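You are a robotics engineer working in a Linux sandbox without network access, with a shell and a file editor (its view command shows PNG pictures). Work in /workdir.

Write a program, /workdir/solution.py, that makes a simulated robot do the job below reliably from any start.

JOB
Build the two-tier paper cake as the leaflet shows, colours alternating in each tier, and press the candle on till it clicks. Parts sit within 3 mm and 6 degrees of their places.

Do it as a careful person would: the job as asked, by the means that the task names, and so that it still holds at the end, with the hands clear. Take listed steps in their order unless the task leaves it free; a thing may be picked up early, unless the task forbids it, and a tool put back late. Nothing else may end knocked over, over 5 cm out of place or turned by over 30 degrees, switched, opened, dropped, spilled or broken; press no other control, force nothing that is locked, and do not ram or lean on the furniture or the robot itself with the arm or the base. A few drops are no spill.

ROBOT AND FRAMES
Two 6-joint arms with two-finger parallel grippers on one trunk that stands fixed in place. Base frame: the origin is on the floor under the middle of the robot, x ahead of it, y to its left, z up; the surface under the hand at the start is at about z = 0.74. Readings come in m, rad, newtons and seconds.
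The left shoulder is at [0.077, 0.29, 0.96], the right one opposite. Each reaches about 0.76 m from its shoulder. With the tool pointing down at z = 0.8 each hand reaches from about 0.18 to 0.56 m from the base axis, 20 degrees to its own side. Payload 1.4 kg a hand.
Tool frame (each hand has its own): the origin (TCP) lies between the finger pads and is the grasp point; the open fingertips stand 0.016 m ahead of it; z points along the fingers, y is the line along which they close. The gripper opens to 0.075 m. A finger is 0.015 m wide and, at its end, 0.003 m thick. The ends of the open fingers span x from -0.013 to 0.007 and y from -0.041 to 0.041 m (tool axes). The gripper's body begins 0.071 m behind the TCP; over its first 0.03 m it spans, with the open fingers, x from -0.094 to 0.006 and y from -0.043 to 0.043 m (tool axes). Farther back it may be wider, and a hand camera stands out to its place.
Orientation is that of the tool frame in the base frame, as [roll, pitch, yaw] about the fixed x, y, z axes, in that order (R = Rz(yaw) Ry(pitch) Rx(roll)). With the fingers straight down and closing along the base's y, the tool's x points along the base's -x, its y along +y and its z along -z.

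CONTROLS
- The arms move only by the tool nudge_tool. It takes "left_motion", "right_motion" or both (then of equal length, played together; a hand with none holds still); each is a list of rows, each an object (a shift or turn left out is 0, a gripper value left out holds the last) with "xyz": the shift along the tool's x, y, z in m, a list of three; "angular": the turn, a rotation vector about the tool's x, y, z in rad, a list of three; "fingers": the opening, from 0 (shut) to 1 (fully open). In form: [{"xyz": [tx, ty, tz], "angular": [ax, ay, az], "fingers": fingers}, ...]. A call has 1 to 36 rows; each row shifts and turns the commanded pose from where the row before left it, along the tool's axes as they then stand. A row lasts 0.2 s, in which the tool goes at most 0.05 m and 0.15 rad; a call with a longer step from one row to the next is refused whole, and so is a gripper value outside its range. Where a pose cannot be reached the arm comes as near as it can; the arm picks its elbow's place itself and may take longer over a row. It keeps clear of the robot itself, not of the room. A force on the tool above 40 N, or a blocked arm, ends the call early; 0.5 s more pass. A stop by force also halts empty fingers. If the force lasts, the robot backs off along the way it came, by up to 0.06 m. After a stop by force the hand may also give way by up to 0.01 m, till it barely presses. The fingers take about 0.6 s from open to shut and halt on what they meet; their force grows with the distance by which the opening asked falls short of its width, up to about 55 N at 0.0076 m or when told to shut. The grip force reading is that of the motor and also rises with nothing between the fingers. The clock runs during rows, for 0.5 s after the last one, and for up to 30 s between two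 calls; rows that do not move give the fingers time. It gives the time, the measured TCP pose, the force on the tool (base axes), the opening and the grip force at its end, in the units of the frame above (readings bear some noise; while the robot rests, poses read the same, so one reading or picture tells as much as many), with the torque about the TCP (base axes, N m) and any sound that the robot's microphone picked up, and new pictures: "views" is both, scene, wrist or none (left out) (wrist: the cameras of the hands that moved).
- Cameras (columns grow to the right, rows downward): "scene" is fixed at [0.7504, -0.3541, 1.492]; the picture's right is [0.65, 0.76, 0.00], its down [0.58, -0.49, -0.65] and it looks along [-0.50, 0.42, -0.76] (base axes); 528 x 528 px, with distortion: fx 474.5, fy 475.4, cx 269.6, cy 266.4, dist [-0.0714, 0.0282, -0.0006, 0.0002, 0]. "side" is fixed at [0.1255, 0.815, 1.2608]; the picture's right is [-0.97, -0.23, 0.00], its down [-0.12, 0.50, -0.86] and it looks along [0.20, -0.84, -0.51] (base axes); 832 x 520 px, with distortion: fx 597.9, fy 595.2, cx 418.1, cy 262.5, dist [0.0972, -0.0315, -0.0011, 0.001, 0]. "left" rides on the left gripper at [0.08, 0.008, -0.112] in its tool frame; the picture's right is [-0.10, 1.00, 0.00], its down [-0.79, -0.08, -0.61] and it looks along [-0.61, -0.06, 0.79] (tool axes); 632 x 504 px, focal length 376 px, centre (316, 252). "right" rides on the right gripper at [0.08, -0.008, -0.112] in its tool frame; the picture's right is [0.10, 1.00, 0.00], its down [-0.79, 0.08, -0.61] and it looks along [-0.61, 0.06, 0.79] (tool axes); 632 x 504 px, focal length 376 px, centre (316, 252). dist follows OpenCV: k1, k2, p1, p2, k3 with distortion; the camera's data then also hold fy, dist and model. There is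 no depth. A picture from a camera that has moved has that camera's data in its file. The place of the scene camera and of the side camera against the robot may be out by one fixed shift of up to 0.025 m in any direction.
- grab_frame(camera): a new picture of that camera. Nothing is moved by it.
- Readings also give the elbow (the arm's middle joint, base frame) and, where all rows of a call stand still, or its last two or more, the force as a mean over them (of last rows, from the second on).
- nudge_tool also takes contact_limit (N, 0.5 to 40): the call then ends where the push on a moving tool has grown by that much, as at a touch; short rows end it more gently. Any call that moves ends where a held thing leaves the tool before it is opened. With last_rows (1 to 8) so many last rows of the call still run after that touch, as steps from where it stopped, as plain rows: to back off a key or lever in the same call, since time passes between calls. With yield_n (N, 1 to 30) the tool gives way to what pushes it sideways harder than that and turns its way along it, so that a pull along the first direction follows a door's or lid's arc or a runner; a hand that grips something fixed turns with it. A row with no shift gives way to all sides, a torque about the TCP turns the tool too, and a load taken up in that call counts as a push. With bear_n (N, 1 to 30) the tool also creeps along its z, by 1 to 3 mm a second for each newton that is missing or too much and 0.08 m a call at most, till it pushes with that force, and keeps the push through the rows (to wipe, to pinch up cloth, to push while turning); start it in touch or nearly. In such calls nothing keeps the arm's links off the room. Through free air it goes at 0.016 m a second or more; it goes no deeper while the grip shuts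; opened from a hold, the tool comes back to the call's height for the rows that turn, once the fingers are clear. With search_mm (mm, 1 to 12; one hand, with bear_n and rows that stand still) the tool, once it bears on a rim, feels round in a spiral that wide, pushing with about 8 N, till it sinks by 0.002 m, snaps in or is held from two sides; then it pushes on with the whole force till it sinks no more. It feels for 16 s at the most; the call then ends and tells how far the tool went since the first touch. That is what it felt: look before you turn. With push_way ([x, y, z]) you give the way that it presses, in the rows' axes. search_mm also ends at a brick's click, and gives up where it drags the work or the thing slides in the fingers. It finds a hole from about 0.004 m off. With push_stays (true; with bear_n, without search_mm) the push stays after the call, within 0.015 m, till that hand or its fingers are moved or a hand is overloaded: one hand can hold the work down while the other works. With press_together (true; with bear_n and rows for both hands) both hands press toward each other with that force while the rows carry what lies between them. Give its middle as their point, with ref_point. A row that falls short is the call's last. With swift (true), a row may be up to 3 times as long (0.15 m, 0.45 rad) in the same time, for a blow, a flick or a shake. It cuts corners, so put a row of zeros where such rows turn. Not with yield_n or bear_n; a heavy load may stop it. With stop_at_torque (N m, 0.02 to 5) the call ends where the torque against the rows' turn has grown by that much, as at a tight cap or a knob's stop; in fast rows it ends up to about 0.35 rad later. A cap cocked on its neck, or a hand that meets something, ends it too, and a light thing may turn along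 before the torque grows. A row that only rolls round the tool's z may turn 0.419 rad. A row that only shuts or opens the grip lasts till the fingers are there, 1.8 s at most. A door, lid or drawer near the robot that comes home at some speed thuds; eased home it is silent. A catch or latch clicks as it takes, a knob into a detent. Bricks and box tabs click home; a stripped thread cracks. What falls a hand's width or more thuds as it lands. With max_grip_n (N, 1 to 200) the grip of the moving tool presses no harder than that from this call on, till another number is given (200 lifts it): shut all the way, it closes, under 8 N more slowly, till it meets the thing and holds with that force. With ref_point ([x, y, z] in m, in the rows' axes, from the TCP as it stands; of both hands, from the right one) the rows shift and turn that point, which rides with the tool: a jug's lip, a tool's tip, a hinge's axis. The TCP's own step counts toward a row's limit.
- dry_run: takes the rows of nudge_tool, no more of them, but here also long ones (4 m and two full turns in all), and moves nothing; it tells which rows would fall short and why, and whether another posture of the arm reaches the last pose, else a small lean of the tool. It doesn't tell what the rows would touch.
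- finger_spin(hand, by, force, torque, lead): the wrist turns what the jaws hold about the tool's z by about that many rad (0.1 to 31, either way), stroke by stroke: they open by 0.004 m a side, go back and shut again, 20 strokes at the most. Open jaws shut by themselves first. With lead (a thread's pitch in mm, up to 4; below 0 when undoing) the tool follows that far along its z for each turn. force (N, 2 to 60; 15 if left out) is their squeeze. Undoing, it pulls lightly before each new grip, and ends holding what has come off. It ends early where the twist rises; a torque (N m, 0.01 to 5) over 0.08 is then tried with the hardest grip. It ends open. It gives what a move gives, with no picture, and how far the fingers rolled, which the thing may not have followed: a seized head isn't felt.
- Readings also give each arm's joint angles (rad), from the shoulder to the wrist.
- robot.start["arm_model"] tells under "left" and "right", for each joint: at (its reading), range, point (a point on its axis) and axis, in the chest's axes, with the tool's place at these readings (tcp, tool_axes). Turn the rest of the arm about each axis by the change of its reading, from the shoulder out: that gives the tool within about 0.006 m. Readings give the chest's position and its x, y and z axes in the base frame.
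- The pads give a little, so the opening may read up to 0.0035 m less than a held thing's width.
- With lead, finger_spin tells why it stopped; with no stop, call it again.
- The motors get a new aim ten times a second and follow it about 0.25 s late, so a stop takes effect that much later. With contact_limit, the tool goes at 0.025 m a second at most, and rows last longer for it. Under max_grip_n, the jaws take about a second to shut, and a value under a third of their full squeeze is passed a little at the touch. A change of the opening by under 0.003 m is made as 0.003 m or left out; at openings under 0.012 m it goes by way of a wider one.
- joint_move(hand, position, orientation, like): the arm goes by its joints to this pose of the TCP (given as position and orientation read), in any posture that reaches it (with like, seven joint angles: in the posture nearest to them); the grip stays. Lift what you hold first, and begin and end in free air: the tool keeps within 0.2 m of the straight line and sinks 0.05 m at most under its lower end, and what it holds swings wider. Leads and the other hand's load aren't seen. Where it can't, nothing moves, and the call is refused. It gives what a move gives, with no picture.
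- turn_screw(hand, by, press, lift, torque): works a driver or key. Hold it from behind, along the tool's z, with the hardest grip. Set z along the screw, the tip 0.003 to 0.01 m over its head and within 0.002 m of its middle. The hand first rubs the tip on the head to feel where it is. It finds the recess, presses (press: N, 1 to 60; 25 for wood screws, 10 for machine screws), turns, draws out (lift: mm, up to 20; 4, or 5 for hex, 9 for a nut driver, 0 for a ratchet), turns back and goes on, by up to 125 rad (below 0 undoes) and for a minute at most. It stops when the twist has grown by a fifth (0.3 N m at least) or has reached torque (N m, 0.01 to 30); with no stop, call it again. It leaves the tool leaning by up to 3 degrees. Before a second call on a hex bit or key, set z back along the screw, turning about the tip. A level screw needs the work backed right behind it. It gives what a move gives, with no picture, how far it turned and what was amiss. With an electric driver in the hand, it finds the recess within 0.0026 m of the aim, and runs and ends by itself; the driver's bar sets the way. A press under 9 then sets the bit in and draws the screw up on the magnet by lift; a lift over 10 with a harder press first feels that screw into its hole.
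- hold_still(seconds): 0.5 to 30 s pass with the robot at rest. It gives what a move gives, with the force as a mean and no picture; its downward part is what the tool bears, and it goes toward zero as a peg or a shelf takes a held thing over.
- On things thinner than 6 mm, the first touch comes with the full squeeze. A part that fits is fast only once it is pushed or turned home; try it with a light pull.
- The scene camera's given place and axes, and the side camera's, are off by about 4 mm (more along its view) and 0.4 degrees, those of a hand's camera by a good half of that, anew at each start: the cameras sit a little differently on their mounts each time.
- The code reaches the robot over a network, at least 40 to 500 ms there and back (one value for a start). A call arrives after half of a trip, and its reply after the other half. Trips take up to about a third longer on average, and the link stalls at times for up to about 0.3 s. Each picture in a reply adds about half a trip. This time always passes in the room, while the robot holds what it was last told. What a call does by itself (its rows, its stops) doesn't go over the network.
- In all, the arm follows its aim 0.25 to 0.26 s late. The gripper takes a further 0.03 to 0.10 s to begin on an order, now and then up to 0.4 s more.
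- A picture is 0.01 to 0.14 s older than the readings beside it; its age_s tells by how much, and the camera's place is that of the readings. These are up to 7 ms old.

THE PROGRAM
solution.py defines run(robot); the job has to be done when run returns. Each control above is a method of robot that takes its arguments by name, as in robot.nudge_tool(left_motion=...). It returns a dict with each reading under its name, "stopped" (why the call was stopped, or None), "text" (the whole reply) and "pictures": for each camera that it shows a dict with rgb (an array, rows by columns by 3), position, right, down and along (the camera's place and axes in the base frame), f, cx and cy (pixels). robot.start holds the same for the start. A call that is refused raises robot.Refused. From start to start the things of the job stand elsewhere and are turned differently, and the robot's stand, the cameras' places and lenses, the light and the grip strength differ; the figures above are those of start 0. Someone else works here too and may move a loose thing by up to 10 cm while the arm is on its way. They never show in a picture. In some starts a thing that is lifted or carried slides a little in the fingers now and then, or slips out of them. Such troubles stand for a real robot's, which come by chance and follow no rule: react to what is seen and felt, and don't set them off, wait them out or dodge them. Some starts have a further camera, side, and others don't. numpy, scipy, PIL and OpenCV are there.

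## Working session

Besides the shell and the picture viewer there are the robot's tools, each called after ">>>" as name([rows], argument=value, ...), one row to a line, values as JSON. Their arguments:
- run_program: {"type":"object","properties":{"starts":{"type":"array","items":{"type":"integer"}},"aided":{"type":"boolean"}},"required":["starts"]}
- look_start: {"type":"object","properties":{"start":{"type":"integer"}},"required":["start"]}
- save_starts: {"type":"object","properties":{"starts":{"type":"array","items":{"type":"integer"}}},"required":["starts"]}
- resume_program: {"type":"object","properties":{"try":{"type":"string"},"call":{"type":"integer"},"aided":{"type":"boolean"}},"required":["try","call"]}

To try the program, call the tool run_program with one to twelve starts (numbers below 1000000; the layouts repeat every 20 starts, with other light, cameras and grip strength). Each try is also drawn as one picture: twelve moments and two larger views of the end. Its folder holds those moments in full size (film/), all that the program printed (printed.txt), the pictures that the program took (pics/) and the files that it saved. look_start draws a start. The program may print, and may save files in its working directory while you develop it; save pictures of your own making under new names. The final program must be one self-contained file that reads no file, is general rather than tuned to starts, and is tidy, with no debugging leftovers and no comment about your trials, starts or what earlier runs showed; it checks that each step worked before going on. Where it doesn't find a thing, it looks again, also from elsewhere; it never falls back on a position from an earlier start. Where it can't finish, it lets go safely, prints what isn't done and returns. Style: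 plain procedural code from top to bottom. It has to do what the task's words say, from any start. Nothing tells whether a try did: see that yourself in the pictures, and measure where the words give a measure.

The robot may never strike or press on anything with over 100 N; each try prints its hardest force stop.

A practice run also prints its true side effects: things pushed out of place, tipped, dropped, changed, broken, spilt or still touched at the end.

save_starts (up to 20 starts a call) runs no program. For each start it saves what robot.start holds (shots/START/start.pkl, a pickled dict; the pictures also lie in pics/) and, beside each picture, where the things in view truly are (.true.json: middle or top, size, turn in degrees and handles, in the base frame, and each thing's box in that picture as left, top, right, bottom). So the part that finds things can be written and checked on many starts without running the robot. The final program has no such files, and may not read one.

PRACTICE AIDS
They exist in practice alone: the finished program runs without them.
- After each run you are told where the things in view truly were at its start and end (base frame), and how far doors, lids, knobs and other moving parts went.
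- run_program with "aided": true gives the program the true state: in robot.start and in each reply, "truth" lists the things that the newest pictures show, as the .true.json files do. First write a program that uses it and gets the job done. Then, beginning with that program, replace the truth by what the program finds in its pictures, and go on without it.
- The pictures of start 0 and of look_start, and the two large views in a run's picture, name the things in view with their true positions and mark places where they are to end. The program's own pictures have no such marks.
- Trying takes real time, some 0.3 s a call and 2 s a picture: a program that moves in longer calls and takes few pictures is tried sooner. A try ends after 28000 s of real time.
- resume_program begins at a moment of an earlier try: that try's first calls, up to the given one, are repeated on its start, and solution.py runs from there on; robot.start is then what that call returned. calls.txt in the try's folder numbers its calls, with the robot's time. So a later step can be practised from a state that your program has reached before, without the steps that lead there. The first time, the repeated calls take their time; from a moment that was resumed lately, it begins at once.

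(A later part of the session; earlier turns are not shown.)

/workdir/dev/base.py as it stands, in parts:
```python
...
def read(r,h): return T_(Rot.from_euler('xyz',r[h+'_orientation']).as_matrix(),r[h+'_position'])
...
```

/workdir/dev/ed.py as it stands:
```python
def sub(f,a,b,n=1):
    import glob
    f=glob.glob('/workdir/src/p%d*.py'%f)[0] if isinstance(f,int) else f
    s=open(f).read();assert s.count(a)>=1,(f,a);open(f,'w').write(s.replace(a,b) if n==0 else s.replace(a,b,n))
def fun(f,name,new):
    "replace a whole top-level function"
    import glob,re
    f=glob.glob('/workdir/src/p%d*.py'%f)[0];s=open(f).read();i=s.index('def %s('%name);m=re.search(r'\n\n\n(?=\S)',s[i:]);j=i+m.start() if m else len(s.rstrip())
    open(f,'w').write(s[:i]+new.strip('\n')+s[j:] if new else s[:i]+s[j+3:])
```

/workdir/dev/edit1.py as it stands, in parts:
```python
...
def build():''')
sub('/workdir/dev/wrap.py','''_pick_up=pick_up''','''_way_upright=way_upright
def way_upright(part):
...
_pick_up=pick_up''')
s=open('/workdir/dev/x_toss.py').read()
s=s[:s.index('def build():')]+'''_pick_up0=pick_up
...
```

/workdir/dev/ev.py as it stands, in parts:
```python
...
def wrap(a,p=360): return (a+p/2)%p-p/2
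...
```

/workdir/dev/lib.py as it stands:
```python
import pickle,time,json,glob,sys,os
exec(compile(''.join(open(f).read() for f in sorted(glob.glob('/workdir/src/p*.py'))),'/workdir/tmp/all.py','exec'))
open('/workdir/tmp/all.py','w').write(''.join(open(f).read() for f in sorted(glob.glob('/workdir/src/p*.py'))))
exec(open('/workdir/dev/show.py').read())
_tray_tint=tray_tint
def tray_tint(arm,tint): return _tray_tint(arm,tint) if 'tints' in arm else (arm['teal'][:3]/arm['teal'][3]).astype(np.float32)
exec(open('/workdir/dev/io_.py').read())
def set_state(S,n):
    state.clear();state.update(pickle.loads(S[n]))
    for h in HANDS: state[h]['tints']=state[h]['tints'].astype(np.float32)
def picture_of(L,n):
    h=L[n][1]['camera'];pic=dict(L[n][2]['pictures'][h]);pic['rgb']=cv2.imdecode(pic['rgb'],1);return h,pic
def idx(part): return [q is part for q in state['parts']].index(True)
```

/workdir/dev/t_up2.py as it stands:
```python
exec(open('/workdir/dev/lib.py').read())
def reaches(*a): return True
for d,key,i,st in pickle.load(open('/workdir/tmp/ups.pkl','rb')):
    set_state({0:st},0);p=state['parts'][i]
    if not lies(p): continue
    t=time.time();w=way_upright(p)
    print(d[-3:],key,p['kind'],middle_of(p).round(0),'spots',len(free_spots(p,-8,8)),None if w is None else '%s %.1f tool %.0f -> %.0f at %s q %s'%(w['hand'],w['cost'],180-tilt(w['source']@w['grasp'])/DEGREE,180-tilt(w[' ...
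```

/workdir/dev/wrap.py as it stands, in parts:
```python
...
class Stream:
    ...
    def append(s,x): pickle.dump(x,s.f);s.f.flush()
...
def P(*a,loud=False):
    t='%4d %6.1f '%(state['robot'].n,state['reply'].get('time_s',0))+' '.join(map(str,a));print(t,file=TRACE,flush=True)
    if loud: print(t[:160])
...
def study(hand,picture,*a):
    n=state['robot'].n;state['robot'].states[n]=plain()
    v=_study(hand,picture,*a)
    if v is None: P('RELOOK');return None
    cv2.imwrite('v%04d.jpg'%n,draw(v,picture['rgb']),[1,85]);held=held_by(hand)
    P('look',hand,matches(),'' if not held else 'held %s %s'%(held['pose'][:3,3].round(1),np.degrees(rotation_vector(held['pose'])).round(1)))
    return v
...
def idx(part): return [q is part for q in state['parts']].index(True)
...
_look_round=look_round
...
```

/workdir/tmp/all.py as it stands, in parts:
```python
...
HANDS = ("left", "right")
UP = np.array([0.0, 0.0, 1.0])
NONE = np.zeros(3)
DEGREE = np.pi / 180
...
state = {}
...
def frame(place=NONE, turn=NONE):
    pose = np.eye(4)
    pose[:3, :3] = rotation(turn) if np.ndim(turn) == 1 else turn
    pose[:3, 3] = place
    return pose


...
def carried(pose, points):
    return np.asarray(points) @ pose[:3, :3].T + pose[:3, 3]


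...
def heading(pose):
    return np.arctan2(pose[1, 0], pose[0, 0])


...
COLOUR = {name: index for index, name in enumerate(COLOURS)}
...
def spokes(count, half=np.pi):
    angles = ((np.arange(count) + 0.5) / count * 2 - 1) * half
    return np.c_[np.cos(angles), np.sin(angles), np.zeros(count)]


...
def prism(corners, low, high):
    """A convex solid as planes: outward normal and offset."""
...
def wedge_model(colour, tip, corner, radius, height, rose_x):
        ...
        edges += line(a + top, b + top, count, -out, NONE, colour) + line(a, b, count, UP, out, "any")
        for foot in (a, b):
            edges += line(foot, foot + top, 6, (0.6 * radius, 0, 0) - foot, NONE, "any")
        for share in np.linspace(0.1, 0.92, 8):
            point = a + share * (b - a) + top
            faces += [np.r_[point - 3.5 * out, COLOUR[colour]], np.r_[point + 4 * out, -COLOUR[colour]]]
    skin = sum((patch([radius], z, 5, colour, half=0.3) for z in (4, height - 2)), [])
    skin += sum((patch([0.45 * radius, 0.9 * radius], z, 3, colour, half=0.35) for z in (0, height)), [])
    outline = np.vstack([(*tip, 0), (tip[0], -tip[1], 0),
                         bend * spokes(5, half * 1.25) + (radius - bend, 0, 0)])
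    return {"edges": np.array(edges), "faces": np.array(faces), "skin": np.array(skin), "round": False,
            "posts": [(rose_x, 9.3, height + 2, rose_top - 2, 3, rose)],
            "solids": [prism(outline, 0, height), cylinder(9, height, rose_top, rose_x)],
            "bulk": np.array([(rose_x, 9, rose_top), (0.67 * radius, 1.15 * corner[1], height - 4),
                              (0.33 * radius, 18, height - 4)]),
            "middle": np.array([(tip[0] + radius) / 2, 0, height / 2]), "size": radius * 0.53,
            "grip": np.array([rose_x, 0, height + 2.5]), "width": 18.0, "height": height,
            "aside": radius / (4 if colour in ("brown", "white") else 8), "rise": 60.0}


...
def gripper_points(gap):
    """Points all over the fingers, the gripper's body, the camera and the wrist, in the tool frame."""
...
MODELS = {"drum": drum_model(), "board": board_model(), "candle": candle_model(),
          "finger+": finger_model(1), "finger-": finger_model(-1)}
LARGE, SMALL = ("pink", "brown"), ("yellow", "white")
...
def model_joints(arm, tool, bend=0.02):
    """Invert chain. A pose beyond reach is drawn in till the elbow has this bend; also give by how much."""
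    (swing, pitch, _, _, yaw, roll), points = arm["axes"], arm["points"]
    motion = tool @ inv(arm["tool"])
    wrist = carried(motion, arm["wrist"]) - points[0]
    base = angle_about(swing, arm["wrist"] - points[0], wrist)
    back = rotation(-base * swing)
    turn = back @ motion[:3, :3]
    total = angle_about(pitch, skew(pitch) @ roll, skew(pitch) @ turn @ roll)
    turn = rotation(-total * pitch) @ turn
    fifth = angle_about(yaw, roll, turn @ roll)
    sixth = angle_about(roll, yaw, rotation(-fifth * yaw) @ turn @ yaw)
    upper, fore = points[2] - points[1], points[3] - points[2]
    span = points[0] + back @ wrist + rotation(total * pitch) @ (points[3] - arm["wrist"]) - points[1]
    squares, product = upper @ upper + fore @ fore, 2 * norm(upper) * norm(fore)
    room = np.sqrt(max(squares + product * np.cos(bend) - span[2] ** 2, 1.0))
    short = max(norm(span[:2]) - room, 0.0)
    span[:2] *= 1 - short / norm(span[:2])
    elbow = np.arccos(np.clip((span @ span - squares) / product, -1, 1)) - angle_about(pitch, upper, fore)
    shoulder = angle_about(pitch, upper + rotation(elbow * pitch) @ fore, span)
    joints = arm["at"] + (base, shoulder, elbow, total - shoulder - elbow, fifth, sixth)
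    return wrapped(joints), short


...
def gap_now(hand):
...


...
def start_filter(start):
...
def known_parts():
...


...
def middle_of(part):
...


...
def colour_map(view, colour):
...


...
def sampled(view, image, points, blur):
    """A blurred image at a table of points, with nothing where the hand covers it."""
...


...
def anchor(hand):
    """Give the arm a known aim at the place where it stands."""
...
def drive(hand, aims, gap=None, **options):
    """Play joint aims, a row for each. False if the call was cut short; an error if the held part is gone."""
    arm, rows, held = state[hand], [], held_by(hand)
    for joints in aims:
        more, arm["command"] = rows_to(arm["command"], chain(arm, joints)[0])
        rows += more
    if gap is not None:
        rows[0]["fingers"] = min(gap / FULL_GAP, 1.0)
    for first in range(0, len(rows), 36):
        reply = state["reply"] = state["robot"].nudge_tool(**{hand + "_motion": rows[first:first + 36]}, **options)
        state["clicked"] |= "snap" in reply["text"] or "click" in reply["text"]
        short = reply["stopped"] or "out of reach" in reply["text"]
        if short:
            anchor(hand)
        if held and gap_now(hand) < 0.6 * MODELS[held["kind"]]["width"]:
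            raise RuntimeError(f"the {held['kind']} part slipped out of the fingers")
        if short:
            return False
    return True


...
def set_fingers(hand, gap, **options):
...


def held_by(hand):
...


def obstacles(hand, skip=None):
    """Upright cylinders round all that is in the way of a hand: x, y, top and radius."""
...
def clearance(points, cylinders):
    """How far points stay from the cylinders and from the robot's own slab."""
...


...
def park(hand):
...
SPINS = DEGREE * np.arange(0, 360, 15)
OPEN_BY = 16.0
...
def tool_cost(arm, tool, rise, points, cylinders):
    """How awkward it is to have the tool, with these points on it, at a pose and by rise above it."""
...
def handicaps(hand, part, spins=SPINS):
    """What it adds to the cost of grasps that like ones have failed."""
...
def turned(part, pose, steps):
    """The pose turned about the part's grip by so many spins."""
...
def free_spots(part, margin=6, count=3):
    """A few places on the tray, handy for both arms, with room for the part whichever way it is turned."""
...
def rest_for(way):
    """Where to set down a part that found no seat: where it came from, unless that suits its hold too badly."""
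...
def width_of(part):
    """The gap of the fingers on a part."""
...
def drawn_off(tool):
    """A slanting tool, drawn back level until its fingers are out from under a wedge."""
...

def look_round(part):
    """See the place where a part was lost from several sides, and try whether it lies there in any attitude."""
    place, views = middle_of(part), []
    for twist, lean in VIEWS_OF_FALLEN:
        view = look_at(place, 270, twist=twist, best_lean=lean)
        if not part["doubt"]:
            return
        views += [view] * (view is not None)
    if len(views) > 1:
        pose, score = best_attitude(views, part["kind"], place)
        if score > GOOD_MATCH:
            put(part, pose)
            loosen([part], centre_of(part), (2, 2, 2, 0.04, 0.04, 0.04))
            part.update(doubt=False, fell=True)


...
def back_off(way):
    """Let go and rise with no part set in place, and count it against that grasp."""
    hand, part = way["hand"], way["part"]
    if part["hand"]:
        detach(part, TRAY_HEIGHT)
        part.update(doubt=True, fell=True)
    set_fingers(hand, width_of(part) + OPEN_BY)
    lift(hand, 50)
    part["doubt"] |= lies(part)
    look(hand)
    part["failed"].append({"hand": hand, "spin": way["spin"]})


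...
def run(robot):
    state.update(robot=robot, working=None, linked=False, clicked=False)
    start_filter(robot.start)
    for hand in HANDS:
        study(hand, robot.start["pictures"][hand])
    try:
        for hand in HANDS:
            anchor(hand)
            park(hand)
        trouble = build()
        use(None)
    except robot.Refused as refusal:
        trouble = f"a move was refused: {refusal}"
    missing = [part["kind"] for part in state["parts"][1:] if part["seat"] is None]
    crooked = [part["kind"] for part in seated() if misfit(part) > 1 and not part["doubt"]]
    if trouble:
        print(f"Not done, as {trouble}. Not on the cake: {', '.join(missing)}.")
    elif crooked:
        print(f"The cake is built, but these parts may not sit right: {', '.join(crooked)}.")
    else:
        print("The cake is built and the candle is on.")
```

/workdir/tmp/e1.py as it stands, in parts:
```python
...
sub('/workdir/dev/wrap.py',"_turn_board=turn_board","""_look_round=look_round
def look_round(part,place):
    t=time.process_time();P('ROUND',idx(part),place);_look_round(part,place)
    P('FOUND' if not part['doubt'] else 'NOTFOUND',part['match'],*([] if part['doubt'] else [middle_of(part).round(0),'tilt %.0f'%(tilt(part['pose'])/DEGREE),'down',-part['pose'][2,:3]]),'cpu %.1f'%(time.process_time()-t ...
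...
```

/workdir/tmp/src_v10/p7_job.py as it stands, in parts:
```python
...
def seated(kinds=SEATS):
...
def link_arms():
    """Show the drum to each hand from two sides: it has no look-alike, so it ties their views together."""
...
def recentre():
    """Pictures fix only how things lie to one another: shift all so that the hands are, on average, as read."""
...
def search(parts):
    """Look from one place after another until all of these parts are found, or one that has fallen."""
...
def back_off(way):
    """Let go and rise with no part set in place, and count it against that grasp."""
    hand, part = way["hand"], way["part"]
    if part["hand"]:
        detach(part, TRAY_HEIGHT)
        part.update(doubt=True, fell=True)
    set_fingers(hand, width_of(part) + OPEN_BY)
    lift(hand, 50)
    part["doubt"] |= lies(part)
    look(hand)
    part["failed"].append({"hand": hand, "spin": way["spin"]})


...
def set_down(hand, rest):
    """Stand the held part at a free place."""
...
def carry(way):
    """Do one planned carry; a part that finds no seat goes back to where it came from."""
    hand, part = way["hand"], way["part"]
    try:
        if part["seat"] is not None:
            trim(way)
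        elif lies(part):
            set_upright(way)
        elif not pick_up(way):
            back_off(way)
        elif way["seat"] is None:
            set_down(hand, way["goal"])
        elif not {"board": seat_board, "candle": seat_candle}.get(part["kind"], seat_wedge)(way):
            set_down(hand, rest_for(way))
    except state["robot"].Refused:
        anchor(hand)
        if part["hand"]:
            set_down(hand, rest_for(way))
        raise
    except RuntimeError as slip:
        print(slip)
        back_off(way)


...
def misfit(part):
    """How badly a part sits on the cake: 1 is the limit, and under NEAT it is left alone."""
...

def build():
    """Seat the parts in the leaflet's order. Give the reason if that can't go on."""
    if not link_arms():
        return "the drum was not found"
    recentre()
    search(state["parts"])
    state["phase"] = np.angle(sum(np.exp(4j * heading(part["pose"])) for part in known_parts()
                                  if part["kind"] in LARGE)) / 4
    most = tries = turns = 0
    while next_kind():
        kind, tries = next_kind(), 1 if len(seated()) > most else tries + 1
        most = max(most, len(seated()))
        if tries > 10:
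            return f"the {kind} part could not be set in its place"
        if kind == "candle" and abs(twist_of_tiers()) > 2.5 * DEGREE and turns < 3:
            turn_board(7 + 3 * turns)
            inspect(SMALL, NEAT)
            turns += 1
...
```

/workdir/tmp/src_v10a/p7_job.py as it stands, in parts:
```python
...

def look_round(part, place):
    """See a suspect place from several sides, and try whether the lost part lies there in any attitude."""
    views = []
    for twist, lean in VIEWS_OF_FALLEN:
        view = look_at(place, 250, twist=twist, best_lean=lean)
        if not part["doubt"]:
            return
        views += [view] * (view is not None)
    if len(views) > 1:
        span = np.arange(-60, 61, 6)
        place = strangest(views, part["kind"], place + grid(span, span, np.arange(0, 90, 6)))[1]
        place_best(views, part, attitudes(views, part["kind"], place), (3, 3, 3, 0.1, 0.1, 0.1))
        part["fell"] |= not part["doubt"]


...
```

```bash
cd /workdir && sed -n 331,680p src/p4_vision.py
```

```text
    faces = faces - np.r_[pivot, 0]
    step = np.clip(radius / 4, 2, 6)
    line_of_steps = np.arange(-(radius // step), radius // step + 1) * step
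    places = pivot + np.array(np.meshgrid(line_of_steps, line_of_steps, 0)).reshape(3, -1).T
    places = places[(abs(project(view, places) - view["centre"]) < view["size"] / 2 + 60).all(1)]
    turns = np.arange(-(turn // (step / 18)), turn // (step / 18) + 1) * step / 18
    scores = np.array([colour_scores(view, faces, places, angle) for angle in turns])
    around = np.array(np.meshgrid((-1, 0, 1), (-1, 0, 1), 0)).reshape(3, -1).T
    moves = []
    while len(moves) < count and scores.size and scores.max() > 0.2:
        row, column = np.unravel_index(scores.argmax(), scores.shape)
        place, angle = places[column], turns[row]
        scores[:, norm(places - place, axis=1) < 22] = 0
        for fine in (step / 2, step / 3, step / 5):
            angles = angle + (np.array([-1, 0, 1]) * fine / 18 if turn else np.zeros(1))
            local = np.array([colour_scores(view, faces, place + fine * around, a) for a in angles])
            row, column = np.unravel_index(local.argmax(), local.shape)
            place, angle = place + fine * around[column], angles[row]
        moves.append((local.max(), frame(place, angle * UP) @ frame(-pivot)))
    return moves


def faces_of(kind, pose):
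    faces = MODELS[kind]["faces"]
    return np.c_[carried(pose, faces[:, :3]), faces[:, 3]]


def unsure_of(view, part):
    link = link_of(view, part)[0]
    return np.sqrt(((link @ state["spread"]) * link).sum(1))


def mistakable(view, part):
    """Whether the camera's place against a wedge is so unsure that a like one could be taken for it."""
    return not MODELS[part["kind"]]["round"] and unsure_of(view, part)[:2].max() > 12


def align(view, part):
    """Find a part by its colours where the filter is too unsure to go by edges."""
    (link, centre), unsure = link_of(view, part), unsure_of(view, part)
    faces = faces_of(part["kind"], part["pose"])
    seen = faces[in_sight(view, faces[:, :3], view["near"] + view["far"])]
    if unsure[:2].max() < 1.5 or len(seen) < 0.6 * len(faces):
        return
    turn = 0 if MODELS[part["kind"]]["round"] else 3 * unsure[5] + 0.1
    for score, move in colour_search(view, faces, centre[:3, 3], 3 * unsure[:2].max() + 4, turn):
        if score > 0.45:
            points = seen[:, :3].repeat(2, 0)
            normals = np.tile(np.eye(2), (len(seen), 1))
            misses = ((project(view, carried(move, points)) - project(view, points)) * normals).sum(1)
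            rows = pixel_rows(view, centre, points, normals)
            weights = np.full(len(rows), 0.5 / np.square(rows[:, :2]).sum())
            step, state["spread"] = filter_step([(link, rows, misses, weights)], np.zeros(SIZE))
            advance(step)
            aim(view)


def beside_ray(view, point, other):
    """How far another point lies from the ray through a point."""
    eye = view["camera"][:3, 3]
    return norm(np.cross(point - eye, other - eye)) / norm(point - eye)


def look_alikes(view, kind, pose):
    """The poses in plain sight that show the same colours as this one: a small wedge is nearly equilateral."""
    model, solids = MODELS[kind], view["near"] + view["far"]
    pivot, faces = frame(model["middle"] + (4, 0, 0)), model["faces"][model["faces"][:, 3] > 0, :3]
    poses = [pose @ pivot @ frame(NONE, turn * UP) @ inv(pivot) for turn in ((0, -2.1, 2.1) if kind in SMALL else (0,))]
    return [pose for pose in poses if len(in_sight(view, carried(pose, faces), solids)) > 0.7 * len(faces)]


def place_best(view, part, poses):
    """Put a lost part at the level pose that fits best, if any fits well: very well, if the part has fallen."""
    saved = snapshot()
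    best = (0.72 if part["fell"] else 0.6, saved, None)
    for pose in poses:
        put(part, pose)
        loosen_level([part], 3, 0.1, *((6, 0.08) if "stub" in MODELS[part["kind"]] else ()))
        aim(view)
        fit_outlines(view, [part])
        if part["shown"] >= 30 and part["match"] > best[0]:
            best = (part["match"], snapshot(), part["match"])
        restore(saved)
    restore(best[1])
    part.update(match=best[2], doubt=best[2] is None)
    aim(view)


def discover(view, kind):
    """Give what stands on the tray of this kind, and is not yet explained, to the parts that are in doubt."""
    model, camera = MODELS[kind], view["camera"]
    family = [part for part in state["parts"] if part["kind"] == kind]
    ahead = camera[:3, :3] @ (0, -0.3, 1)
    rest = frame(camera[:3, 3] + ahead * (TRAY_HEIGHT - camera[2, 3]) / ahead[2])
    pivot, radius = carried(rest, model["middle"]), 1.1 * (camera[2, 3] - TRAY_HEIGHT)
    for score, move in colour_search(view, faces_of(kind, rest), pivot, radius, 0 if model["round"] else np.pi,
                                     len(family) + 2):
        place = carried(move, pivot)
        doubted = [part for part in family if part["doubt"] and part["seat"] is None and not part["hand"]]
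        explained = any(beside_ray(view, place, middle_of(part))
                        < (20 if part["match"] else 30 + 3 * unsure_of(view, part)[:2].max())
                        for part in family if not part["doubt"])
        if score > 0.4 and doubted and not explained:
            part = min(doubted, key=lambda other: 150 if other["pose"] is None else norm(middle_of(other) - place))
            place_best(view, part, look_alikes(view, kind, move @ rest))


def sampled(view, image, points, blur):
    """A blurred image at a table of points, with nothing where the hand covers it."""
    image = cv2.GaussianBlur((image.T * open_pixels(view).T).T.astype(np.float32), (0, 0), blur)
    return cv2.remap(image, project(view, points).astype(np.float32), None, cv2.INTER_LINEAR)


def knobs_of(kind):
    """The middles of a part's upright cylinders, which look alike from all sides, with their colours."""
    return [(np.array([x, 0, (low + high) / 2]), COLOUR[colour]) for x, _, low, high, _, colour in MODELS[kind]["posts"]]


def evidence(view, kind, poses, blur):
    """How well a part, at each of the poses, explains the edges and the colours in a view."""
    model, eyes = MODELS[kind], (inv(poses) @ view["camera"][:, 3])[:, :3]
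    edges, skin, planes = model["edges"][::2], model["skin"], model["solids"][0]

    def placed(points):
        return points[:, :3] @ poses[:, :3, :3].transpose(0, 2, 1) + poses[:, None, :3, 3]

    def facing(points):
        return (eyes @ planes[:, :3].T > planes[:, 3]) @ (points[:, :3] @ planes[:, :3].T > planes[:, 3] - 1).T

    # As complex numbers, the squares of the slopes tell which way edges run, whichever side is the brighter.
    grain = np.square(slopes_of(view)[..., :3] + 1j * slopes_of(view)[..., 3:]).sum(2)
    grain = sampled(view, np.dstack([grain.real, grain.imag]), placed(edges), blur) @ (1, 1j)
    along = (project(view, placed(edges[:, :3] + edges[:, 3:6])) - project(view, placed(edges))) @ (1, 1j)
    lines = -(grain / (abs(grain) + 0.5 / blur) * np.conj(along / abs(along)) ** 2).real
    colours = sampled(view, colour_map(view, skin[0, 3]), placed(skin), blur) - 0.3
    inside = placed(0.8 * edges[::2, :3] + 0.2 * model["middle"])
    score = (lines * facing(edges)).sum(1) / (facing(edges).sum(1) + 10) + 0.6 * (colours * facing(skin)).mean(1)
    for knob, colour in knobs_of(kind):
        score += 0.4 * sampled(view, colour_map(view, colour), placed(knob + 4 * spokes(4)), 3).mean(1)
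    return score - sampled(view, colour_map(view, COLOUR["teal"]) > 0.3, inside, blur).mean(1)


def best_attitude(views, kind, place):
    """The pose near a place, turned any way about its rose or shaft, that explains the views best, and how well."""
    (knob, colour), span = knobs_of(kind)[0], np.arange(-128, 129, 4)
    spots = np.stack(np.meshgrid(place[0] + span, place[1] + span, TRAY_HEIGHT + np.arange(8, 140, 4)), 3)
    spots, hints = spots.reshape(len(span), -1, 3), ((colour, 6), (MODELS[kind]["skin"][0, 3], 25))
    odds = np.prod([0.1 + sampled(view, colour_map(view, hint), spots, blur) for view in views for hint, blur in hints], 0)
    taken = [carried(part["pose"], knob) for part in known_parts() if part["kind"] == kind and not part["doubt"]]

    def scores(poses, blur):
        poses = poses @ frame(-knob)
        sunk = TRAY_HEIGHT - poses[:, 2, 3] - (poses[:, 2, :3] @ MODELS[kind]["edges"][:, :3].T).min(1)
        return np.mean([evidence(view, kind, poses, blur) for view in views], 0) - np.maximum(sunk, 0) / 40

    seeds = []
    for count in (120, 60, 40, 40, 20, 20):
        for spot in taken:
            odds[norm(spots - spot, axis=2) < 18] = 0
        taken = [spots.reshape(-1, 3)[odds.argmax()]]
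        poses = np.array([frame(taken[0], turn) for turn in Rotation.random(3000, 0).as_matrix()])
        seeds += list(poses[np.argsort(-scores(poses, 8))[:count]])
    poses, steps = np.array(seeds), np.vstack([np.zeros(6), np.eye(6), -np.eye(6)]) * np.repeat((1, 0.035), 3)
    for size in np.geomspace(5, 0.5, 24):
        trials = (poses[:, None] @ [frame(*step.reshape(2, 3)) for step in size * steps]).reshape(-1, 4, 4)
        fits = scores(trials, 1.5 + size)
        best = fits.reshape(len(poses), -1).argmax(1) + len(steps) * np.arange(len(poses))
        poses = trials[best[np.argsort(-fits[best])[:int(0.9 * len(best))]]]
    return poses[0] @ frame(-knob), fits.max()


def note_tray(view):
    """Widen the known floor of the tray by the largest teal patch in the view."""
    teal = (likeness(view["tint"][::4, ::4], COLOUR["teal"]) > 0.3).astype(np.uint8)
    count, labels, stats, _ = cv2.connectedComponentsWithStats(cv2.erode(teal, np.ones((3, 3))))
    if count > 1 and stats[1:, 4].max() > 400 and any(part["match"] for part in known_parts() if not part["hand"]):
        pixels = 4 * np.argwhere(labels == 1 + stats[1:, 4].argmax())[:, ::-1]
        rays = np.c_[(pixels - view["centre"]) / view["f"], np.ones(len(pixels))] @ view["camera"][:3, :3].T
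        rays = rays[rays[:, 2] < -0.6]
        eye = view["camera"][:3, 3]
        points = np.vstack([state["tray"], (eye + rays * (TRAY_HEIGHT - eye[2]) / rays[:, 2:])[:, :2]])
        state["tray"] = cv2.convexHull(points.astype(np.float32))[:, 0] if len(points) else state["tray"]


def mean_match(parts):
    seen = [part for part in parts if part["match"] is not None]
    return np.average([part["match"] for part in seen], weights=[part["shown"] for part in seen]) if seen else 0


def best_fit(view, parts, trials, bar):
    """Try moves of parts, each with its spreads and a handicap, and keep the one that matches best above bar."""
    saved = snapshot()
    best = (bar, saved, [part["match"] for part in parts])
    for pivot, move, spreads, handicap in trials:
        for part in parts:
            part["pose"] = pivot @ move @ inv(pivot) @ part["pose"]
        loosen(parts, pivot, spreads)
        aim(view)
        if spreads[0] > 2:
            for part in parts:
                align(view, part)
        fit_outlines(view, parts)
        if mean_match(parts) - handicap > best[0]:
            best = (mean_match(parts) - handicap, snapshot(), [part["match"] for part in parts])
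        restore(saved)
    restore(best[1])
    for part, match in zip(parts, best[2]):
        part["match"] = match
    aim(view)


def slopes_of(view):
    """The steps of colour across and down the picture, each scaled to one at the most."""
    if "slopes" not in view:
        slopes = np.dstack([cv2.Sobel(view["lab"], cv2.CV_32F, *way) for way in ((1, 0), (0, 1))])
        view["slopes"] = slopes / np.sqrt(np.square(slopes).sum(2, keepdims=True) + 15 ** 2)
    return view["slopes"]


def slopes_at(view, points):
    pixels = project(view, points).astype(np.float32)
    return np.dstack([cv2.remap(half, pixels, None, cv2.INTER_LINEAR) for half in np.dsplit(slopes_of(view), 2)])


def clear_of_others(view, points):
    return in_sight(view, points, view["near"] + [(pose, planes + (0, 0, 0, 1.2)) for pose, planes in view["far"]])


def remember_looks(view, part):
    """Keep the points of a held part at which the picture shows the clearest steps."""
    eye, points = view["camera"][:3, 3], far_points(view, 2).reshape(-1, 3)
    ways = [passage(points, eye, *solid) for solid in solids_of(part)]
    shares = np.max([leave * (enter < leave) for enter, leave in ways], 0)
    points = (points + shares[:, None] * (eye - points))[shares > 0]
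    points = points[clear_of_others(view, points)]
    if len(points) > 300:
        slopes = slopes_at(view, points[None])[0]
        clearest = np.argsort(-norm(slopes, axis=1))[:600]
        part["looks"] = carried(inv(pose_of(part)), points[clearest]), slopes[clearest]


def slide_of(view, part):
    """How a held part has slid and swung between the pads, going by its remembered looks. None if they are gone."""
    (points, slopes), pads = part["looks"], pads_of(part)
    points, units = carried(inv(pads) @ part["pose"], points), np.array([1, 1, 1, 0.03, 0.03, 0.03])

    def scores(moves):
        places = np.array([carried(view["tool"] @ pads @ frame(*(move * units).reshape(2, 3)), points) for move in moves])
        return (slopes_at(view, places) * slopes).sum(2).mean(1) - 0.015 * np.sqrt(norm(moves, axis=1))

    model = MODELS[part["kind"]]
    sinks = np.arange(-5, min(model["bulk"][:, 2].max() - model["grip"][2] - 2, 22), 0.7)
    grid = np.array([(0, 0, -sink, 0, swing, 0) for sink in sinks for swing in range(-14, 15)])
    steps, found = np.vstack([np.zeros(6), np.eye(6)[[0, 2, 4, 5]], -np.eye(6)[[0, 2, 4, 5]]]), []
    for move in (np.zeros(6), *grid[np.argsort(-scores(grid))[:4]]):
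        for size in np.repeat((0.8, 0.4, 0.2), 4):
            move = move + size * steps[scores(move + size * steps).argmax()]
        found.append(move)
    fits = scores(np.array(found))
    return found[fits.argmax()] * units if fits.max() > 0.25 * np.square(slopes).sum(1).mean() else None


def follow_held(view, part):
    """Fit a part that has just been gripped. From then on, see whether it moves in the fingers."""
    if part["looks"] is None:
        fit_outlines(view, [part])
        remember_looks(view, part)
        return
    pads, slide = pads_of(part), slide_of(view, part)
    if slide is not None:
        part["pose"] = pads @ frame(*slide.reshape(2, 3)) @ inv(pads) @ part["pose"]
        aim(view)
        return
    best_fit(view, [part], [(pads, frame(NONE, (0, swing, 0)), (2, 0.3, 2, 0.03, 0.06, 0.05), 0.03 * abs(swing))
                            for swing in np.arange(-1.2, 1.3, 0.12)], GOOD_MATCH)
    if part["match"]:
        remember_looks(view, part)


def follow_nudged(view, parts):
    """Fit parts that no longer match where they were. A wedge may have gone round with the board."""
    if parts[0]["kind"] in SMALL and parts[0]["seat"] is not None:
        trials = [(only("board")["pose"], frame(NONE, turn * UP), (0.5, 0.5, 0, 0, 0, 0.04), 0)
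                  for turn in (-0.3, -0.2, -0.1, 0.1, 0.2, 0.3)]
        best_fit(view, parts, trials, max(mean_match(parts) + 0.08, FAIR_MATCH))
    pivot, still = centre_of(parts[0]), np.eye(4)
    trials = [(pivot, still, (1.5, 1.5, 0, 0, 0, 0.04), 0), (pivot, still, (10, 10, 0, 0, 0, 0.2), 0.04)]
    if len(parts) == 1:
        trials.append((pivot, still, (3, 3, 4, 0.06, 0.06, 0.06), 0.1))
    best_fit(view, parts, trials, max(mean_match(parts) + 0.06, GOOD_MATCH))


def fit_in_place(view, parts):
    """Fit the fingers and those of the parts that turn out to be where the filter has them."""
    fingers = [{"kind": kind, "hand": view["hand"], "pose": frame((0, side * view["gap"] / 2, 0))}
               for kind, side in (("finger+", 1), ("finger-", -1))]
    saved = snapshot()
    for _ in range(4):
        fit_outlines(view, fingers + parts)
        poor = [part for part in parts if part["match"] is not None and part["match"] < FAIR_MATCH]
        if not poor:
            break
        limit = (min(part["match"] for part in poor) + FAIR_MATCH) / 2
        parts = [part for part in parts if part["match"] is None or part["match"] > limit]
        restore(saved)
        aim(view)


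def fixed(part):
    """Whether a part can move only with the whole cake: it is on the dowel or under the board."""
    return part["seat"] is not None and part["kind"] not in SMALL and only("board")["seat"] is not None


def study(hand, picture, at_rest=True):
    """Take in a new picture from a hand's camera. None if it fits nowhere and the arm may not be at rest."""
    forget_play(hand)
    view = make_view(hand, picture)
    for part in state["parts"]:
        part["match"] = None
    standing = [part for part in known_parts() if not part["hand"] and not (part["doubt"] and lies(part))]
    saved = snapshot()
    for part in sorted(standing, key=lambda other: unsure_of(view, other)[:2].max()):
        if not part["doubt"] and not mistakable(view, part):
            align(view, part)
    standing = [part for part in standing if not mistakable(view, part)]
    fit_in_place(view, standing)
    matches = [part["match"] for part in standing if part["match"] is not None and not part["doubt"]]
    if not at_rest and len(matches) > 1 and max(matches) < FAIR_MATCH:
        restore(saved)
        return None
    for part in standing:
        group = cake() if part["kind"] == "drum" else [part]
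        if fixed(part):
            part["doubt"] = False
        elif sum(member["shown"] for member in group if member["match"] is not None) >= 30:
            lost = part["doubt"] and part["seat"] is None
            if mean_match(group) < GOOD_MATCH and not lost:
                follow_nudged(view, group)
            part["doubt"] = bool(mean_match(group) < (GOOD_MATCH if lost else FAIR_MATCH - 0.05 * (not part["doubt"])))
    for kind in dict.fromkeys(part["kind"] for part in state["parts"] if part["doubt"] and part["seat"] is None):
        if not seated() if kind == "drum" else state["linked"]:
            discover(view, kind)
    note_tray(view)
    return view
```

```bash
cd /workdir && cat dev/ed.py && python3 - <<'EOF'
exec(open('/workdir/dev/ed.py').read())
fun(6,'way_upright','''def ways_upright(hand, part, side, spots):
    """Carries that pinch a lying wedge from rose to bottom and stand it on an edge, to tip onto its bottom."""
    arm, model, cylinders = state[hand], MODELS[part["kind"]], obstacles(hand, part)
    opened, shut = gripper_points(width_of(part) + OPEN_BY), gripper_points(width_of(part))
    sideways = frame(NONE, (side * np.pi / 2, 0, 0)) @ frame(-10 * UP)
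    grasps = [frame((model["grip"][0], 0, width_of(part) / 2), spin * UP) @ sideways for spin in SPINS]
    costs = [min(tool_cost(arm, part["pose"] @ grasp, 60, opened, cylinders * (1, 1, 1, share)) + 20 * (1 - share)
                 for share in (1, 0.9, 0.7)) for grasp in grasps]
    best, ways = np.argmin(np.add(costs, handicaps(hand, part))), []
    tipped = frame(NONE, 30 * DEGREE * np.cross(UP, grasps[best][:3, 2])) @ frame(-model["middle"])
    corners = model["edges"][::3, :3]
    for spot, turn in product(spots if costs[best] < np.inf else [], SPINS):
        goal = frame(spot - carried(tipped, model["edges"][:, :3])[:, 2].min() * UP, turn * UP) @ tipped
        tool, room = goal @ grasps[best], clearance(carried(goal, corners * (1, 1, 0)), cylinders[1:])
        if room > 3:
            cost = sum(tool_cost(arm, pose, 60, shut, cylinders) for pose in (tool, drawn_off(tool))) / 2
            ways.append({"cost": costs[best] + cost + 10 / room, "hand": hand, "part": part, "seat": None,
                         "source": part["pose"], "goal": goal, "spin": SPINS[best], "grasp": grasps[best]})
    return [way for way in ways if way["cost"] < np.inf]


def way_upright(part):
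    """The cheapest of these carries that the robot reaches."""
    spots = free_spots(part, -8, 12)
    ways = [way for hand, side in product(HANDS, (-1, 1)) for way in ways_upright(hand, part, side, spots)]
    for way in sorted(ways, key=lambda other: other["cost"])[:40]:
        if all(reaches(way["hand"], way[end] @ way["grasp"]) for end in ("source", "goal")):
            return way
    return None
''')
EOF
sed 's/ups.pkl/ups2.pkl/; s/ q %s//; s/,joints_for(state\[w\[.hand.\]\],w\[.goal.\]@w\[.grasp.\])\[0\])/)/' dev/t_up2.py > dev/t_up6.py; OMP_NUM_THREADS=1 python3 dev/t_up6.py
```

```text
def sub(f,a,b,n=1):
    import glob
    f=glob.glob('/workdir/src/p%d*.py'%f)[0] if isinstance(f,int) else f
    s=open(f).read();assert s.count(a)>=1,(f,a);open(f,'w').write(s.replace(a,b) if n==0 else s.replace(a,b,n))
def fun(f,name,new):
    "replace a whole top-level function"
    import glob,re
    f=glob.glob('/workdir/src/p%d*.py'%f)[0];s=open(f).read();i=s.index('def %s('%name);m=re.search(r'\n\n\n(?=\S)',s[i:]);j=i+m.start() if m else len(s.rstrip())
    open(f,'w').write(s[:i]+new.strip('\n')+s[j:] if new else s[:i]+s[j+3:])
346 plan164 pink [490. -21. 781.] spots 8 left 4.3 tool 30 -> 60 at [513. 462. 798.] 1 s
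346 plan197 pink [554. 446. 764.] spots 8 left 4.0 tool 8 -> 60 at [499. 433. 787.] 1 s
346 plan366 pink [528. 443. 763.] spots 8 left 3.8 tool 22 -> 60 at [531. 458. 789.] 1 s
347 plan135 pink [531. 178. 764.] spots 8 left 9.4 tool 8 -> 60 at [458. 447. 789.] 0 s
348 plan675 white [411. 262. 766.] spots 8 left 3.3 tool 1 -> 60 at [ 338. -131.  781.] 1 s
349 plan469 pink [528. 288. 783.] spots 8 None 0 s
350 plan155 pink [461.  -4. 764.] spots 8 left 9.7 tool 7 -> 60 at [408. 419. 787.] 1 s
351 plan173 pink [389. 195. 783.] spots 6 left 4.2 tool 12 -> 60 at [348. 367. 782.] 0 s
351 plan566 yellow [374. 174. 761.] spots 8 left 8.2 tool 29 -> 60 at [277. 232. 782.] 1 s
352 plan142 pink [520. 445. 764.] spots 8 left 3.5 tool 7 -> 60 at [497. 441. 787.] 1 s
352 plan313 brown [489. 393. 781.] spots 8 left 3.2 tool 9 -> 60 at [338. 383. 782.] 1 s
353 plan170 pink [583. -87. 763.] spots 8 right 5.4 tool 38 -> 60 at [449. 233. 790.] 0 s
353 plan360 brown [601. 381. 763.] spots 8 left 3.5 tool 23 -> 60 at [422. 377. 795.] 1 s
353 plan384 brown [432. 415. 764.] spots 8 left 3.1 tool 7 -> 60 at [419. 386. 787.] 1 s
353 plan568 yellow [583. 299. 766.] spots 8 left 3.7 tool 24 -> 60 at [417.   1. 780.] 1 s
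```

```bash
cd /workdir && python3 - <<'EOF'
exec(open('/workdir/dev/ed.py').read())
sub(7,'''def look_round(part):
    """See the place where a part was lost from several sides, and try whether it lies there in any attitude."""
    place, views = middle_of(part), []
''','''def look_round(part, place):
    """See a place from several sides, and try whether a lost part lies there in any attitude."""
    views = []
''')
sub(7,'''                    look_round(part)
''','''                    look_round(part, middle_of(part))
                if part["doubt"] and twist and part["kind"] in state["falls"]:
                    look_round(part, state["falls"][part["kind"]])
''')
sub(7,'''        part.update(doubt=True, fell=True)
    set_fingers(hand, width_of(part) + OPEN_BY)
''','''        part.update(doubt=True, fell=True)
        state["falls"][part["kind"]] = middle_of(part)
    set_fingers(hand, width_of(part) + OPEN_BY)
''')
sub(7,'linked=False, clicked=False)','linked=False, clicked=False, falls={})')
EOF
grep -n "look_round" dev/*.py | cut -c1-160; cat src/p*.py | awk 'length>120{print NR": "length}' | tr '\n' ' '; python3 - <<'EOF'
import ast,glob,re,collections
s=''.join(open(f).read() for f in sorted(glob.glob('/workdir/src/p*.py')))
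t=ast.parse(s)
names=collections.Counter(n.id for n in ast.walk(t) if isinstance(n,ast.Name) and isinstance(n.ctx,ast.Load))
for n in t.body:
    if isinstance(n,ast.FunctionDef) and not names[n.name]: print('unused',n.name)
    if isinstance(n,ast.Assign):
        for x in ast.walk(n.targets[0]):
            if isinstance(x,ast.Name) and not names[x.id]: print('unused const',x.id)
tops={n.name for n in t.body if isinstance(n,ast.FunctionDef)}|{'product','inv','norm'}
for f in ast.walk(t):
    if isinstance(f,ast.FunctionDef):
        st={n.id for n in ast.walk(f) if isinstance(n,ast.Name) and isinstance(n.ctx,ast.Store)}|{a.arg for a in f.args.args}
        ld={n.id for n in ast.walk(f) if isinstance(n,ast.Name) and isinstance(n.ctx,ast.Load)}
        if st-ld-{'_'}: print(f.name,'unused locals',st-ld-{'_'})
        if st&tops: print(f.name,'shadows',st&tops)
EOF
```

```text
dev/t_round.py:1:# t_round.py : replay look_round offline -> views saved; overlay of best attitudes
dev/wrap.py:84:_look_round=look_round
dev/wrap.py:88:def look_round(part):
dev/wrap.py:89:    t=time.process_time();P('ROUND',idx(part),middle_of(part));_look_round(part)
836: 121 868: 123 968: 122 unused run
wedge_model shadows {'outline'}
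model_joints shadows {'product'}
```

```bash
cd /workdir && cat dev/wrap.py | cut -c1-220; cat dev/x_toss.py
```

```text
# ---- development wrapper
import pickle,time,json,glob,sys,os,traceback
exec(open('/workdir/dev/show.py').read())
np.set_printoptions(precision=2,suppress=True,linewidth=200)
TRACE=open('trace.txt','w')
class Stream:
    def __init__(s,name): s.f=open(name,'wb')
    def append(s,x): pickle.dump(x,s.f);s.f.flush()
    def __setitem__(s,k,x): s.append((k,x))
LOG=Stream('log.stream')
def P(*a,loud=False):
    t='%4d %6.1f '%(state['robot'].n,state['reply'].get('time_s',0))+' '.join(map(str,a));print(t,file=TRACE,flush=True)
    if loud: print(t[:160])
class Spy:
    def __init__(s,robot): s.r=robot;s.start=robot.start;s.Refused=robot.Refused;s.n=0;s.states=Stream('states.stream');LOG.append(('start',{},s.pack(robot.start)))
    def pack(s,r): return {**r,'pictures':{k:{**p,'rgb':cv2.imencode('.png',p['rgb'])[1]} for k,p in (r.get('pictures') or {}).items()}}
    def __getattr__(s,name):
        def call(**kw):
            r=getattr(s.r,name)(**kw);s.n+=1;LOG.append((name,kw,s.pack(r)))
            extra=[l for l in r['text'].split('\n') if l and not l.startswith(('left_','right_','time_s','chest','left joints','right joints'))]
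            if name=='dry_run':
                if 'short' in r['text']: P('dry',r['text'][-150:].replace('\n',' '))
            elif (extra and name!='grab_frame') or r.get('stopped'): P('!!',name,r.get('stopped'),extra)
            return r
        return call
def plain(): return pickle.dumps({k:({**v,'pictures':{}} if k=='reply' else {**v,'tints':v['tints'].astype(np.float16)} if k in HANDS else v) for k,v in state.items() if k!='robot'})
_study=study
def study(hand,picture,*a):
    n=state['robot'].n;state['robot'].states[n]=plain()
    v=_study(hand,picture,*a)
    if v is None: P('RELOOK');return None
    cv2.imwrite('v%04d.jpg'%n,draw(v,picture['rgb']),[1,85]);held=held_by(hand)
    P('look',hand,matches(),'' if not held else 'held %s %s'%(held['pose'][:3,3].round(1),np.degrees(rotation_vector(held['pose'])).round(1)))
    return v
def miss_of(hand,goal,point=NONE):
    t=tool_now(hand);return np.r_[carried(t,point)-carried(goal,point),np.degrees(rotation_vector(t@inv(goal)))].round(1)
def idx(part): return [q is part for q in state['parts']].index(True)
_glide=glide
def glide(hand,goal,*a,**k):
    ok=_glide(hand,goal,*a,**k);P('glide z%.0f'%goal[2,3],miss_of(hand,goal),'F',state['reply'][hand+'_wrist_force'],'gap %.1f'%gap_now(hand));return ok
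_travel=travel
def travel(hand,goal,*a,**k):
    ok=_travel(hand,goal,*a,**k);P('travel',hand,goal[:3,3].round(0),miss_of(hand,goal),'q',joints_now(hand));return ok
_settle=settle
def settle(hand,goal,point=NONE,*a,**k):
    n=state['robot'].n;ok=_settle(hand,goal,point,*a,**k);P('settle',ok,state['robot'].n-n,miss_of(hand,goal,point));return ok
_plan=plan
def plan(*a):
    state['robot'].states['plan%d'%state['robot'].n]=plain()
    t=time.process_time();w=_plan(*a)
    P('PLAN',None if not w else '%s %s#%d seat %s lean %.0f spin %.0f cost %.2f'%(w['hand'],w['part']['kind'],idx(w['part']),w['seat'],np.degrees(np.arcsin(w['grasp'][2,0])),w['spin']/DEGREE,w.get('cost',-1)),'' if not w
_way_upright=way_upright
def way_upright(part):
    state['robot'].states['plan%d'%state['robot'].n]=plain()
    w=_way_upright(part);P('UPRIGHT',idx(part),None if not w else '%s cost %.1f tool %.0f at %s'%(w['hand'],w['cost'],180-tilt(w['source']@w['grasp'])/DEGREE,w['goal'][:3,3].round(0)));return w
_set_upright=set_upright
def set_upright(way):
    _set_upright(way);P('UPRIGHTED',way['part']['doubt'] and not lies(way['part']),'gap %.1f'%gap_now(way['hand']))
_pick_up=pick_up
def pick_up(way):
    ok=_pick_up(way);P('PICK',ok,'gap %.1f'%gap_now(way['hand']),state['reply'][way['hand']+'_grasp_force']);return ok
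def seated_line():
    if not seated(): return
    o=[(idx(p),*offset_of(p,seat_pose(p['kind'],p['seat'],True))) for p in seated()]
    P('SEATED',' '.join('%d:%.1f/%.1f'%(i,norm(s),t/DEGREE) for i,s,t in o),'misfits',[idx(p) for p in seated() if misfit(p)>1])
_carry=carry
def carry(way):
    _carry(way);seated_line()
_inspect=inspect
def inspect(tier,limit):
    P('INSPECT');n=len(seated());_inspect(tier,limit);seated_line()
    if len(seated())<n: P('UNSEATED')
_run=run
def run(robot):
    spy=Spy(robot);t=time.process_time()
    try: _run(spy)
    except Exception: P(traceback.format_exc());print(traceback.format_exc()[-300:])
    import resource;print('calls',spy.n,'cpu %.0f'%(time.process_time()-t),'MB',resource.getrusage(0).ru_maxrss//1024);spy.states['end']=plain()
_outer_rise=outer_rise
def outer_rise(part,goal):
    r=_outer_rise(part,goal);P('RISE %s %.1f'%(part['kind'],r),offset_of(part,goal)[0].round(1));return r
_look_round=look_round
_best_attitude=best_attitude
def best_attitude(*a):
    r=_best_attitude(*a);P('ATTITUDE score %.2f'%r[1]);return r
def look_round(part):
    t=time.process_time();P('ROUND',idx(part),middle_of(part));_look_round(part)
    P('FOUND' if not part['doubt'] else 'NOTFOUND',part['match'],*([] if part['doubt'] else [middle_of(part).round(0),'tilt %.0f'%(tilt(part['pose'])/DEGREE),'down',-part['pose'][2,:3]]),'cpu %.1f'%(time.process_time()-t
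_turn_board=turn_board
def turn_board(h):
    P('TURN %.1f'%(twist_of_tiers()/DEGREE));_turn_board(h);P('TURNED %.1f'%(twist_of_tiers()/DEGREE))
_trim=trim
def trim(way):
    seated_line();P('TRIM',idx(way['part']),way['hand'],*[np.round(v,2) for v in offset_of(way['part'],seat_pose(way['part']['kind'],way['seat'],True))]);_trim(way)


# dev only: tip a held part over and drop it, to practise the recovery
TOSS={}
TOSS_KINDS=['pink','brown','pink','brown','yellow','white','candle']
def rng_():
    if 'rng' not in TOSS: TOSS['rng']=np.random.default_rng(int(state['robot'].start['pictures']['left']['rgb'].sum()))
    return TOSS['rng']
def toss(way):
    hand,part,rng=way['hand'],way['part'],rng_();arm=state[hand];model=MODELS[part['kind']]
    pts=np.vstack([gripper_points(40),carried(part['pose'],model['edges'][:,:3])]);cyl=obstacles(hand)
    want=rng.choice([62,75])
    for i in range(9000):
        p=np.r_[rng.uniform(280,620),rng.uniform(-280,440),rng.uniform(790,830+i/60)]
        if cv2.pointPolygonTest(state['tray'],tuple(p[:2]),True)<55 or norm((p-middle_of(only('drum')))[:2])<120: continue
        tool=tool_pose(p,rng.uniform(-3.1,3.1),rng.uniform(-0.6,1.25))
        if abs(tilt(tool@part['pose'])/DEGREE-want)>10+i/200: continue
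        if i<6000 and clearance(np.r_[carried(tool@part['pose'],model['middle'])[:2],750][None],cyl[1:])<45-i/200: continue
        if tool_cost(arm,tool,30,pts,cyl)==np.inf or not reaches(hand,tool): continue
        break
    else:
        P('NO TOSS');return
    travel(hand,tool)
    P('TOSS',part['kind'],idx(part),middle_of(part).round(0),'tilt %.0f'%(tilt(pose_of(part))/DEGREE))
    drive(hand,6*[model_joints(arm,arm['command'])[0]],50)
    raise RuntimeError('tossed '+part['kind'])
_pick_up0=pick_up
def pick_up(way):
    ok=_pick_up0(way);rng=rng_();kind=way['part']['kind']
    TOSS.setdefault('at',[int(rng.integers(0,4)),int(rng.integers(4,8)),int(rng.integers(9,15))])
    if ok and TOSS['at'] and len(seated())>=TOSS['at'][0] and kind not in('board','candle'):
        TOSS['at'].pop(0);toss(way)
    return ok
```

```bash
cd /workdir && python3 - <<'EOF'
exec(open('/workdir/dev/ed.py').read())
sub(5,'raise RuntimeError(f"the {held','raise InterruptedError(f"the {held')
sub(5,'False if the call was cut short; an error if the held part is gone.','False if the call was cut short; interrupted if the held part is gone.')
sub(7,'''    hand, part = way["hand"], way["part"]
    try:
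        if part["seat"] is not None:''','''    hand, part, state["way"] = way["hand"], way["part"], way
    try:
        if part["seat"] is not None:''')
sub(7,'''    except state["robot"].Refused:
        anchor(hand)
        if part["hand"]:
            set_down(hand, rest_for(way))
        raise
    except RuntimeError as slip:
''','''    except InterruptedError as slip:
''')
s=open('/workdir/src/p7_job.py').read()
s=s[:s.index('def run(robot):')]+'''def withdraw():
    """Set down what the working hand may still hold, and take it out of the way."""
    hand = state["working"]
    if hand:
        anchor(hand)
        if held_by(hand):
            set_down(hand, rest_for(state["way"]))
        set_fingers(hand, gap_now(hand) + OPEN_BY)
        park(hand)


def report(trouble):
    missing = [part["kind"] for part in state["parts"][1:] if part["seat"] is None]
    crooked = [part["kind"] for part in seated() if misfit(part) > 1 and not part["doubt"]]
    if trouble:
        print(f"Not done, as {trouble}. Not on the cake: {', '.join(missing) or 'nothing'}.")
    elif crooked:
        print(f"The cake is built, but these parts may not sit right: {', '.join(crooked)}.")
    else:
        print("The cake is built and the candle is on.")


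def run(robot):
    state.update(robot=robot, working=None, linked=False, clicked=False, falls={})
    start_filter(robot.start)
    try:
        trouble = take_bearings() or build()
    except Exception as error:
        trouble = f"a step failed: {error}"
    try:
        withdraw()
    except (robot.Refused, InterruptedError) as error:
        print(f"The hand could not be taken clear: {error}")
    report(trouble)
'''
open('/workdir/src/p7_job.py','w').write(s)
sub(7,'''def build():
    """Seat the parts in the leaflet's order. Give the reason if that can't go on."""
    if not link_arms():
        return "the drum was not found"
    recentre()
    search(state["parts"])
    state["phase"] = np.angle(sum(np.exp(4j * heading(part["pose"])) for part in known_parts()
                                  if part["kind"] in LARGE)) / 4
    most = tries = turns = 0
''','''def take_bearings():
    """Find the parts, and choose how the cake is to be turned. Give the reason if that fails."""
    for hand in HANDS:
        study(hand, state["robot"].start["pictures"][hand])
    for hand in HANDS:
        anchor(hand)
        park(hand)
    if not link_arms():
        return "the drum was not found"
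    recentre()
    search(state["parts"])
    headings = [heading(part["pose"]) for part in known_parts() if part["kind"] in LARGE]
    state["phase"] = np.angle(np.exp(4j * np.array(headings)).sum()) / 4
    return None


def build():
    """Seat the parts in the leaflet's order. Give the reason if that can't go on."""
    most = tries = turns = 0
''')
sub(2,'''    outline = np.vstack([(*tip, 0), (tip[0], -tip[1], 0),
                         bend * spokes(5, half * 1.25) + (radius - bend, 0, 0)])
''','''    corners = np.vstack([(*tip, 0), (tip[0], -tip[1], 0), bend * spokes(5, half * 1.25) + (radius - bend, 0, 0)])
''')
sub(2,'prism(outline, 0, height)','prism(corners, 0, height)')
sub(3,'''    squares, product = upper @ upper + fore @ fore, 2 * norm(upper) * norm(fore)
    room = np.sqrt(max(squares + product * np.cos(bend)''','''    squares, doubled = upper @ upper + fore @ fore, 2 * norm(upper) * norm(fore)
    room = np.sqrt(max(squares + doubled * np.cos(bend)''')
sub(3,'- squares) / product','- squares) / doubled')
sub(4,'''    return [(np.array([x, 0, (low + high) / 2]), COLOUR[colour]) for x, _, low, high, _, colour in MODELS[kind]["posts"]]
''','''    return [(np.array([x, 0, (low + high) / 2]), COLOUR[colour])
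            for x, _, low, high, _, colour in MODELS[kind]["posts"]]
''')
sub(4,'''    odds = np.prod([0.1 + sampled(view, colour_map(view, hint), spots, blur) for view in views for hint, blur in hints], 0)
''','''    odds = np.prod([0.1 + sampled(view, colour_map(view, hint), spots, blur)
                    for view, (hint, blur) in product(views, hints)], 0)
''')
sub(4,'''        places = np.array([carried(view["tool"] @ pads @ frame(*(move * units).reshape(2, 3)), points) for move in moves])
''','''        poses = [view["tool"] @ pads @ frame(*(move * units).reshape(2, 3)) for move in moves]
        places = np.array([carried(pose, points) for pose in poses])
''')
sub('/workdir/dev/wrap.py','def look_round(part):','def look_round(part,place):')
sub('/workdir/dev/wrap.py',"P('ROUND',idx(part),middle_of(part));_look_round(part)","P('ROUND',idx(part),place);_look_round(part,place)")
sub('/workdir/dev/x_toss.py','raise RuntimeError','raise InterruptedError')
open('/workdir/dev/wrap.py','a').write('''def logged(f):
    def g():
        try: return f()
        except Exception: P(traceback.format_exc());print(traceback.format_exc()[-300:]);raise
    return g
build=logged(build);take_bearings=logged(take_bearings)
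''')
EOF
grep -n "RuntimeError" src/*.py dev/wrap.py; cat src/p*.py | awk 'length>120{print NR": "length}'; bash dev/mk.sh dev/x_toss.py; echo ok
```

```text
ok
```

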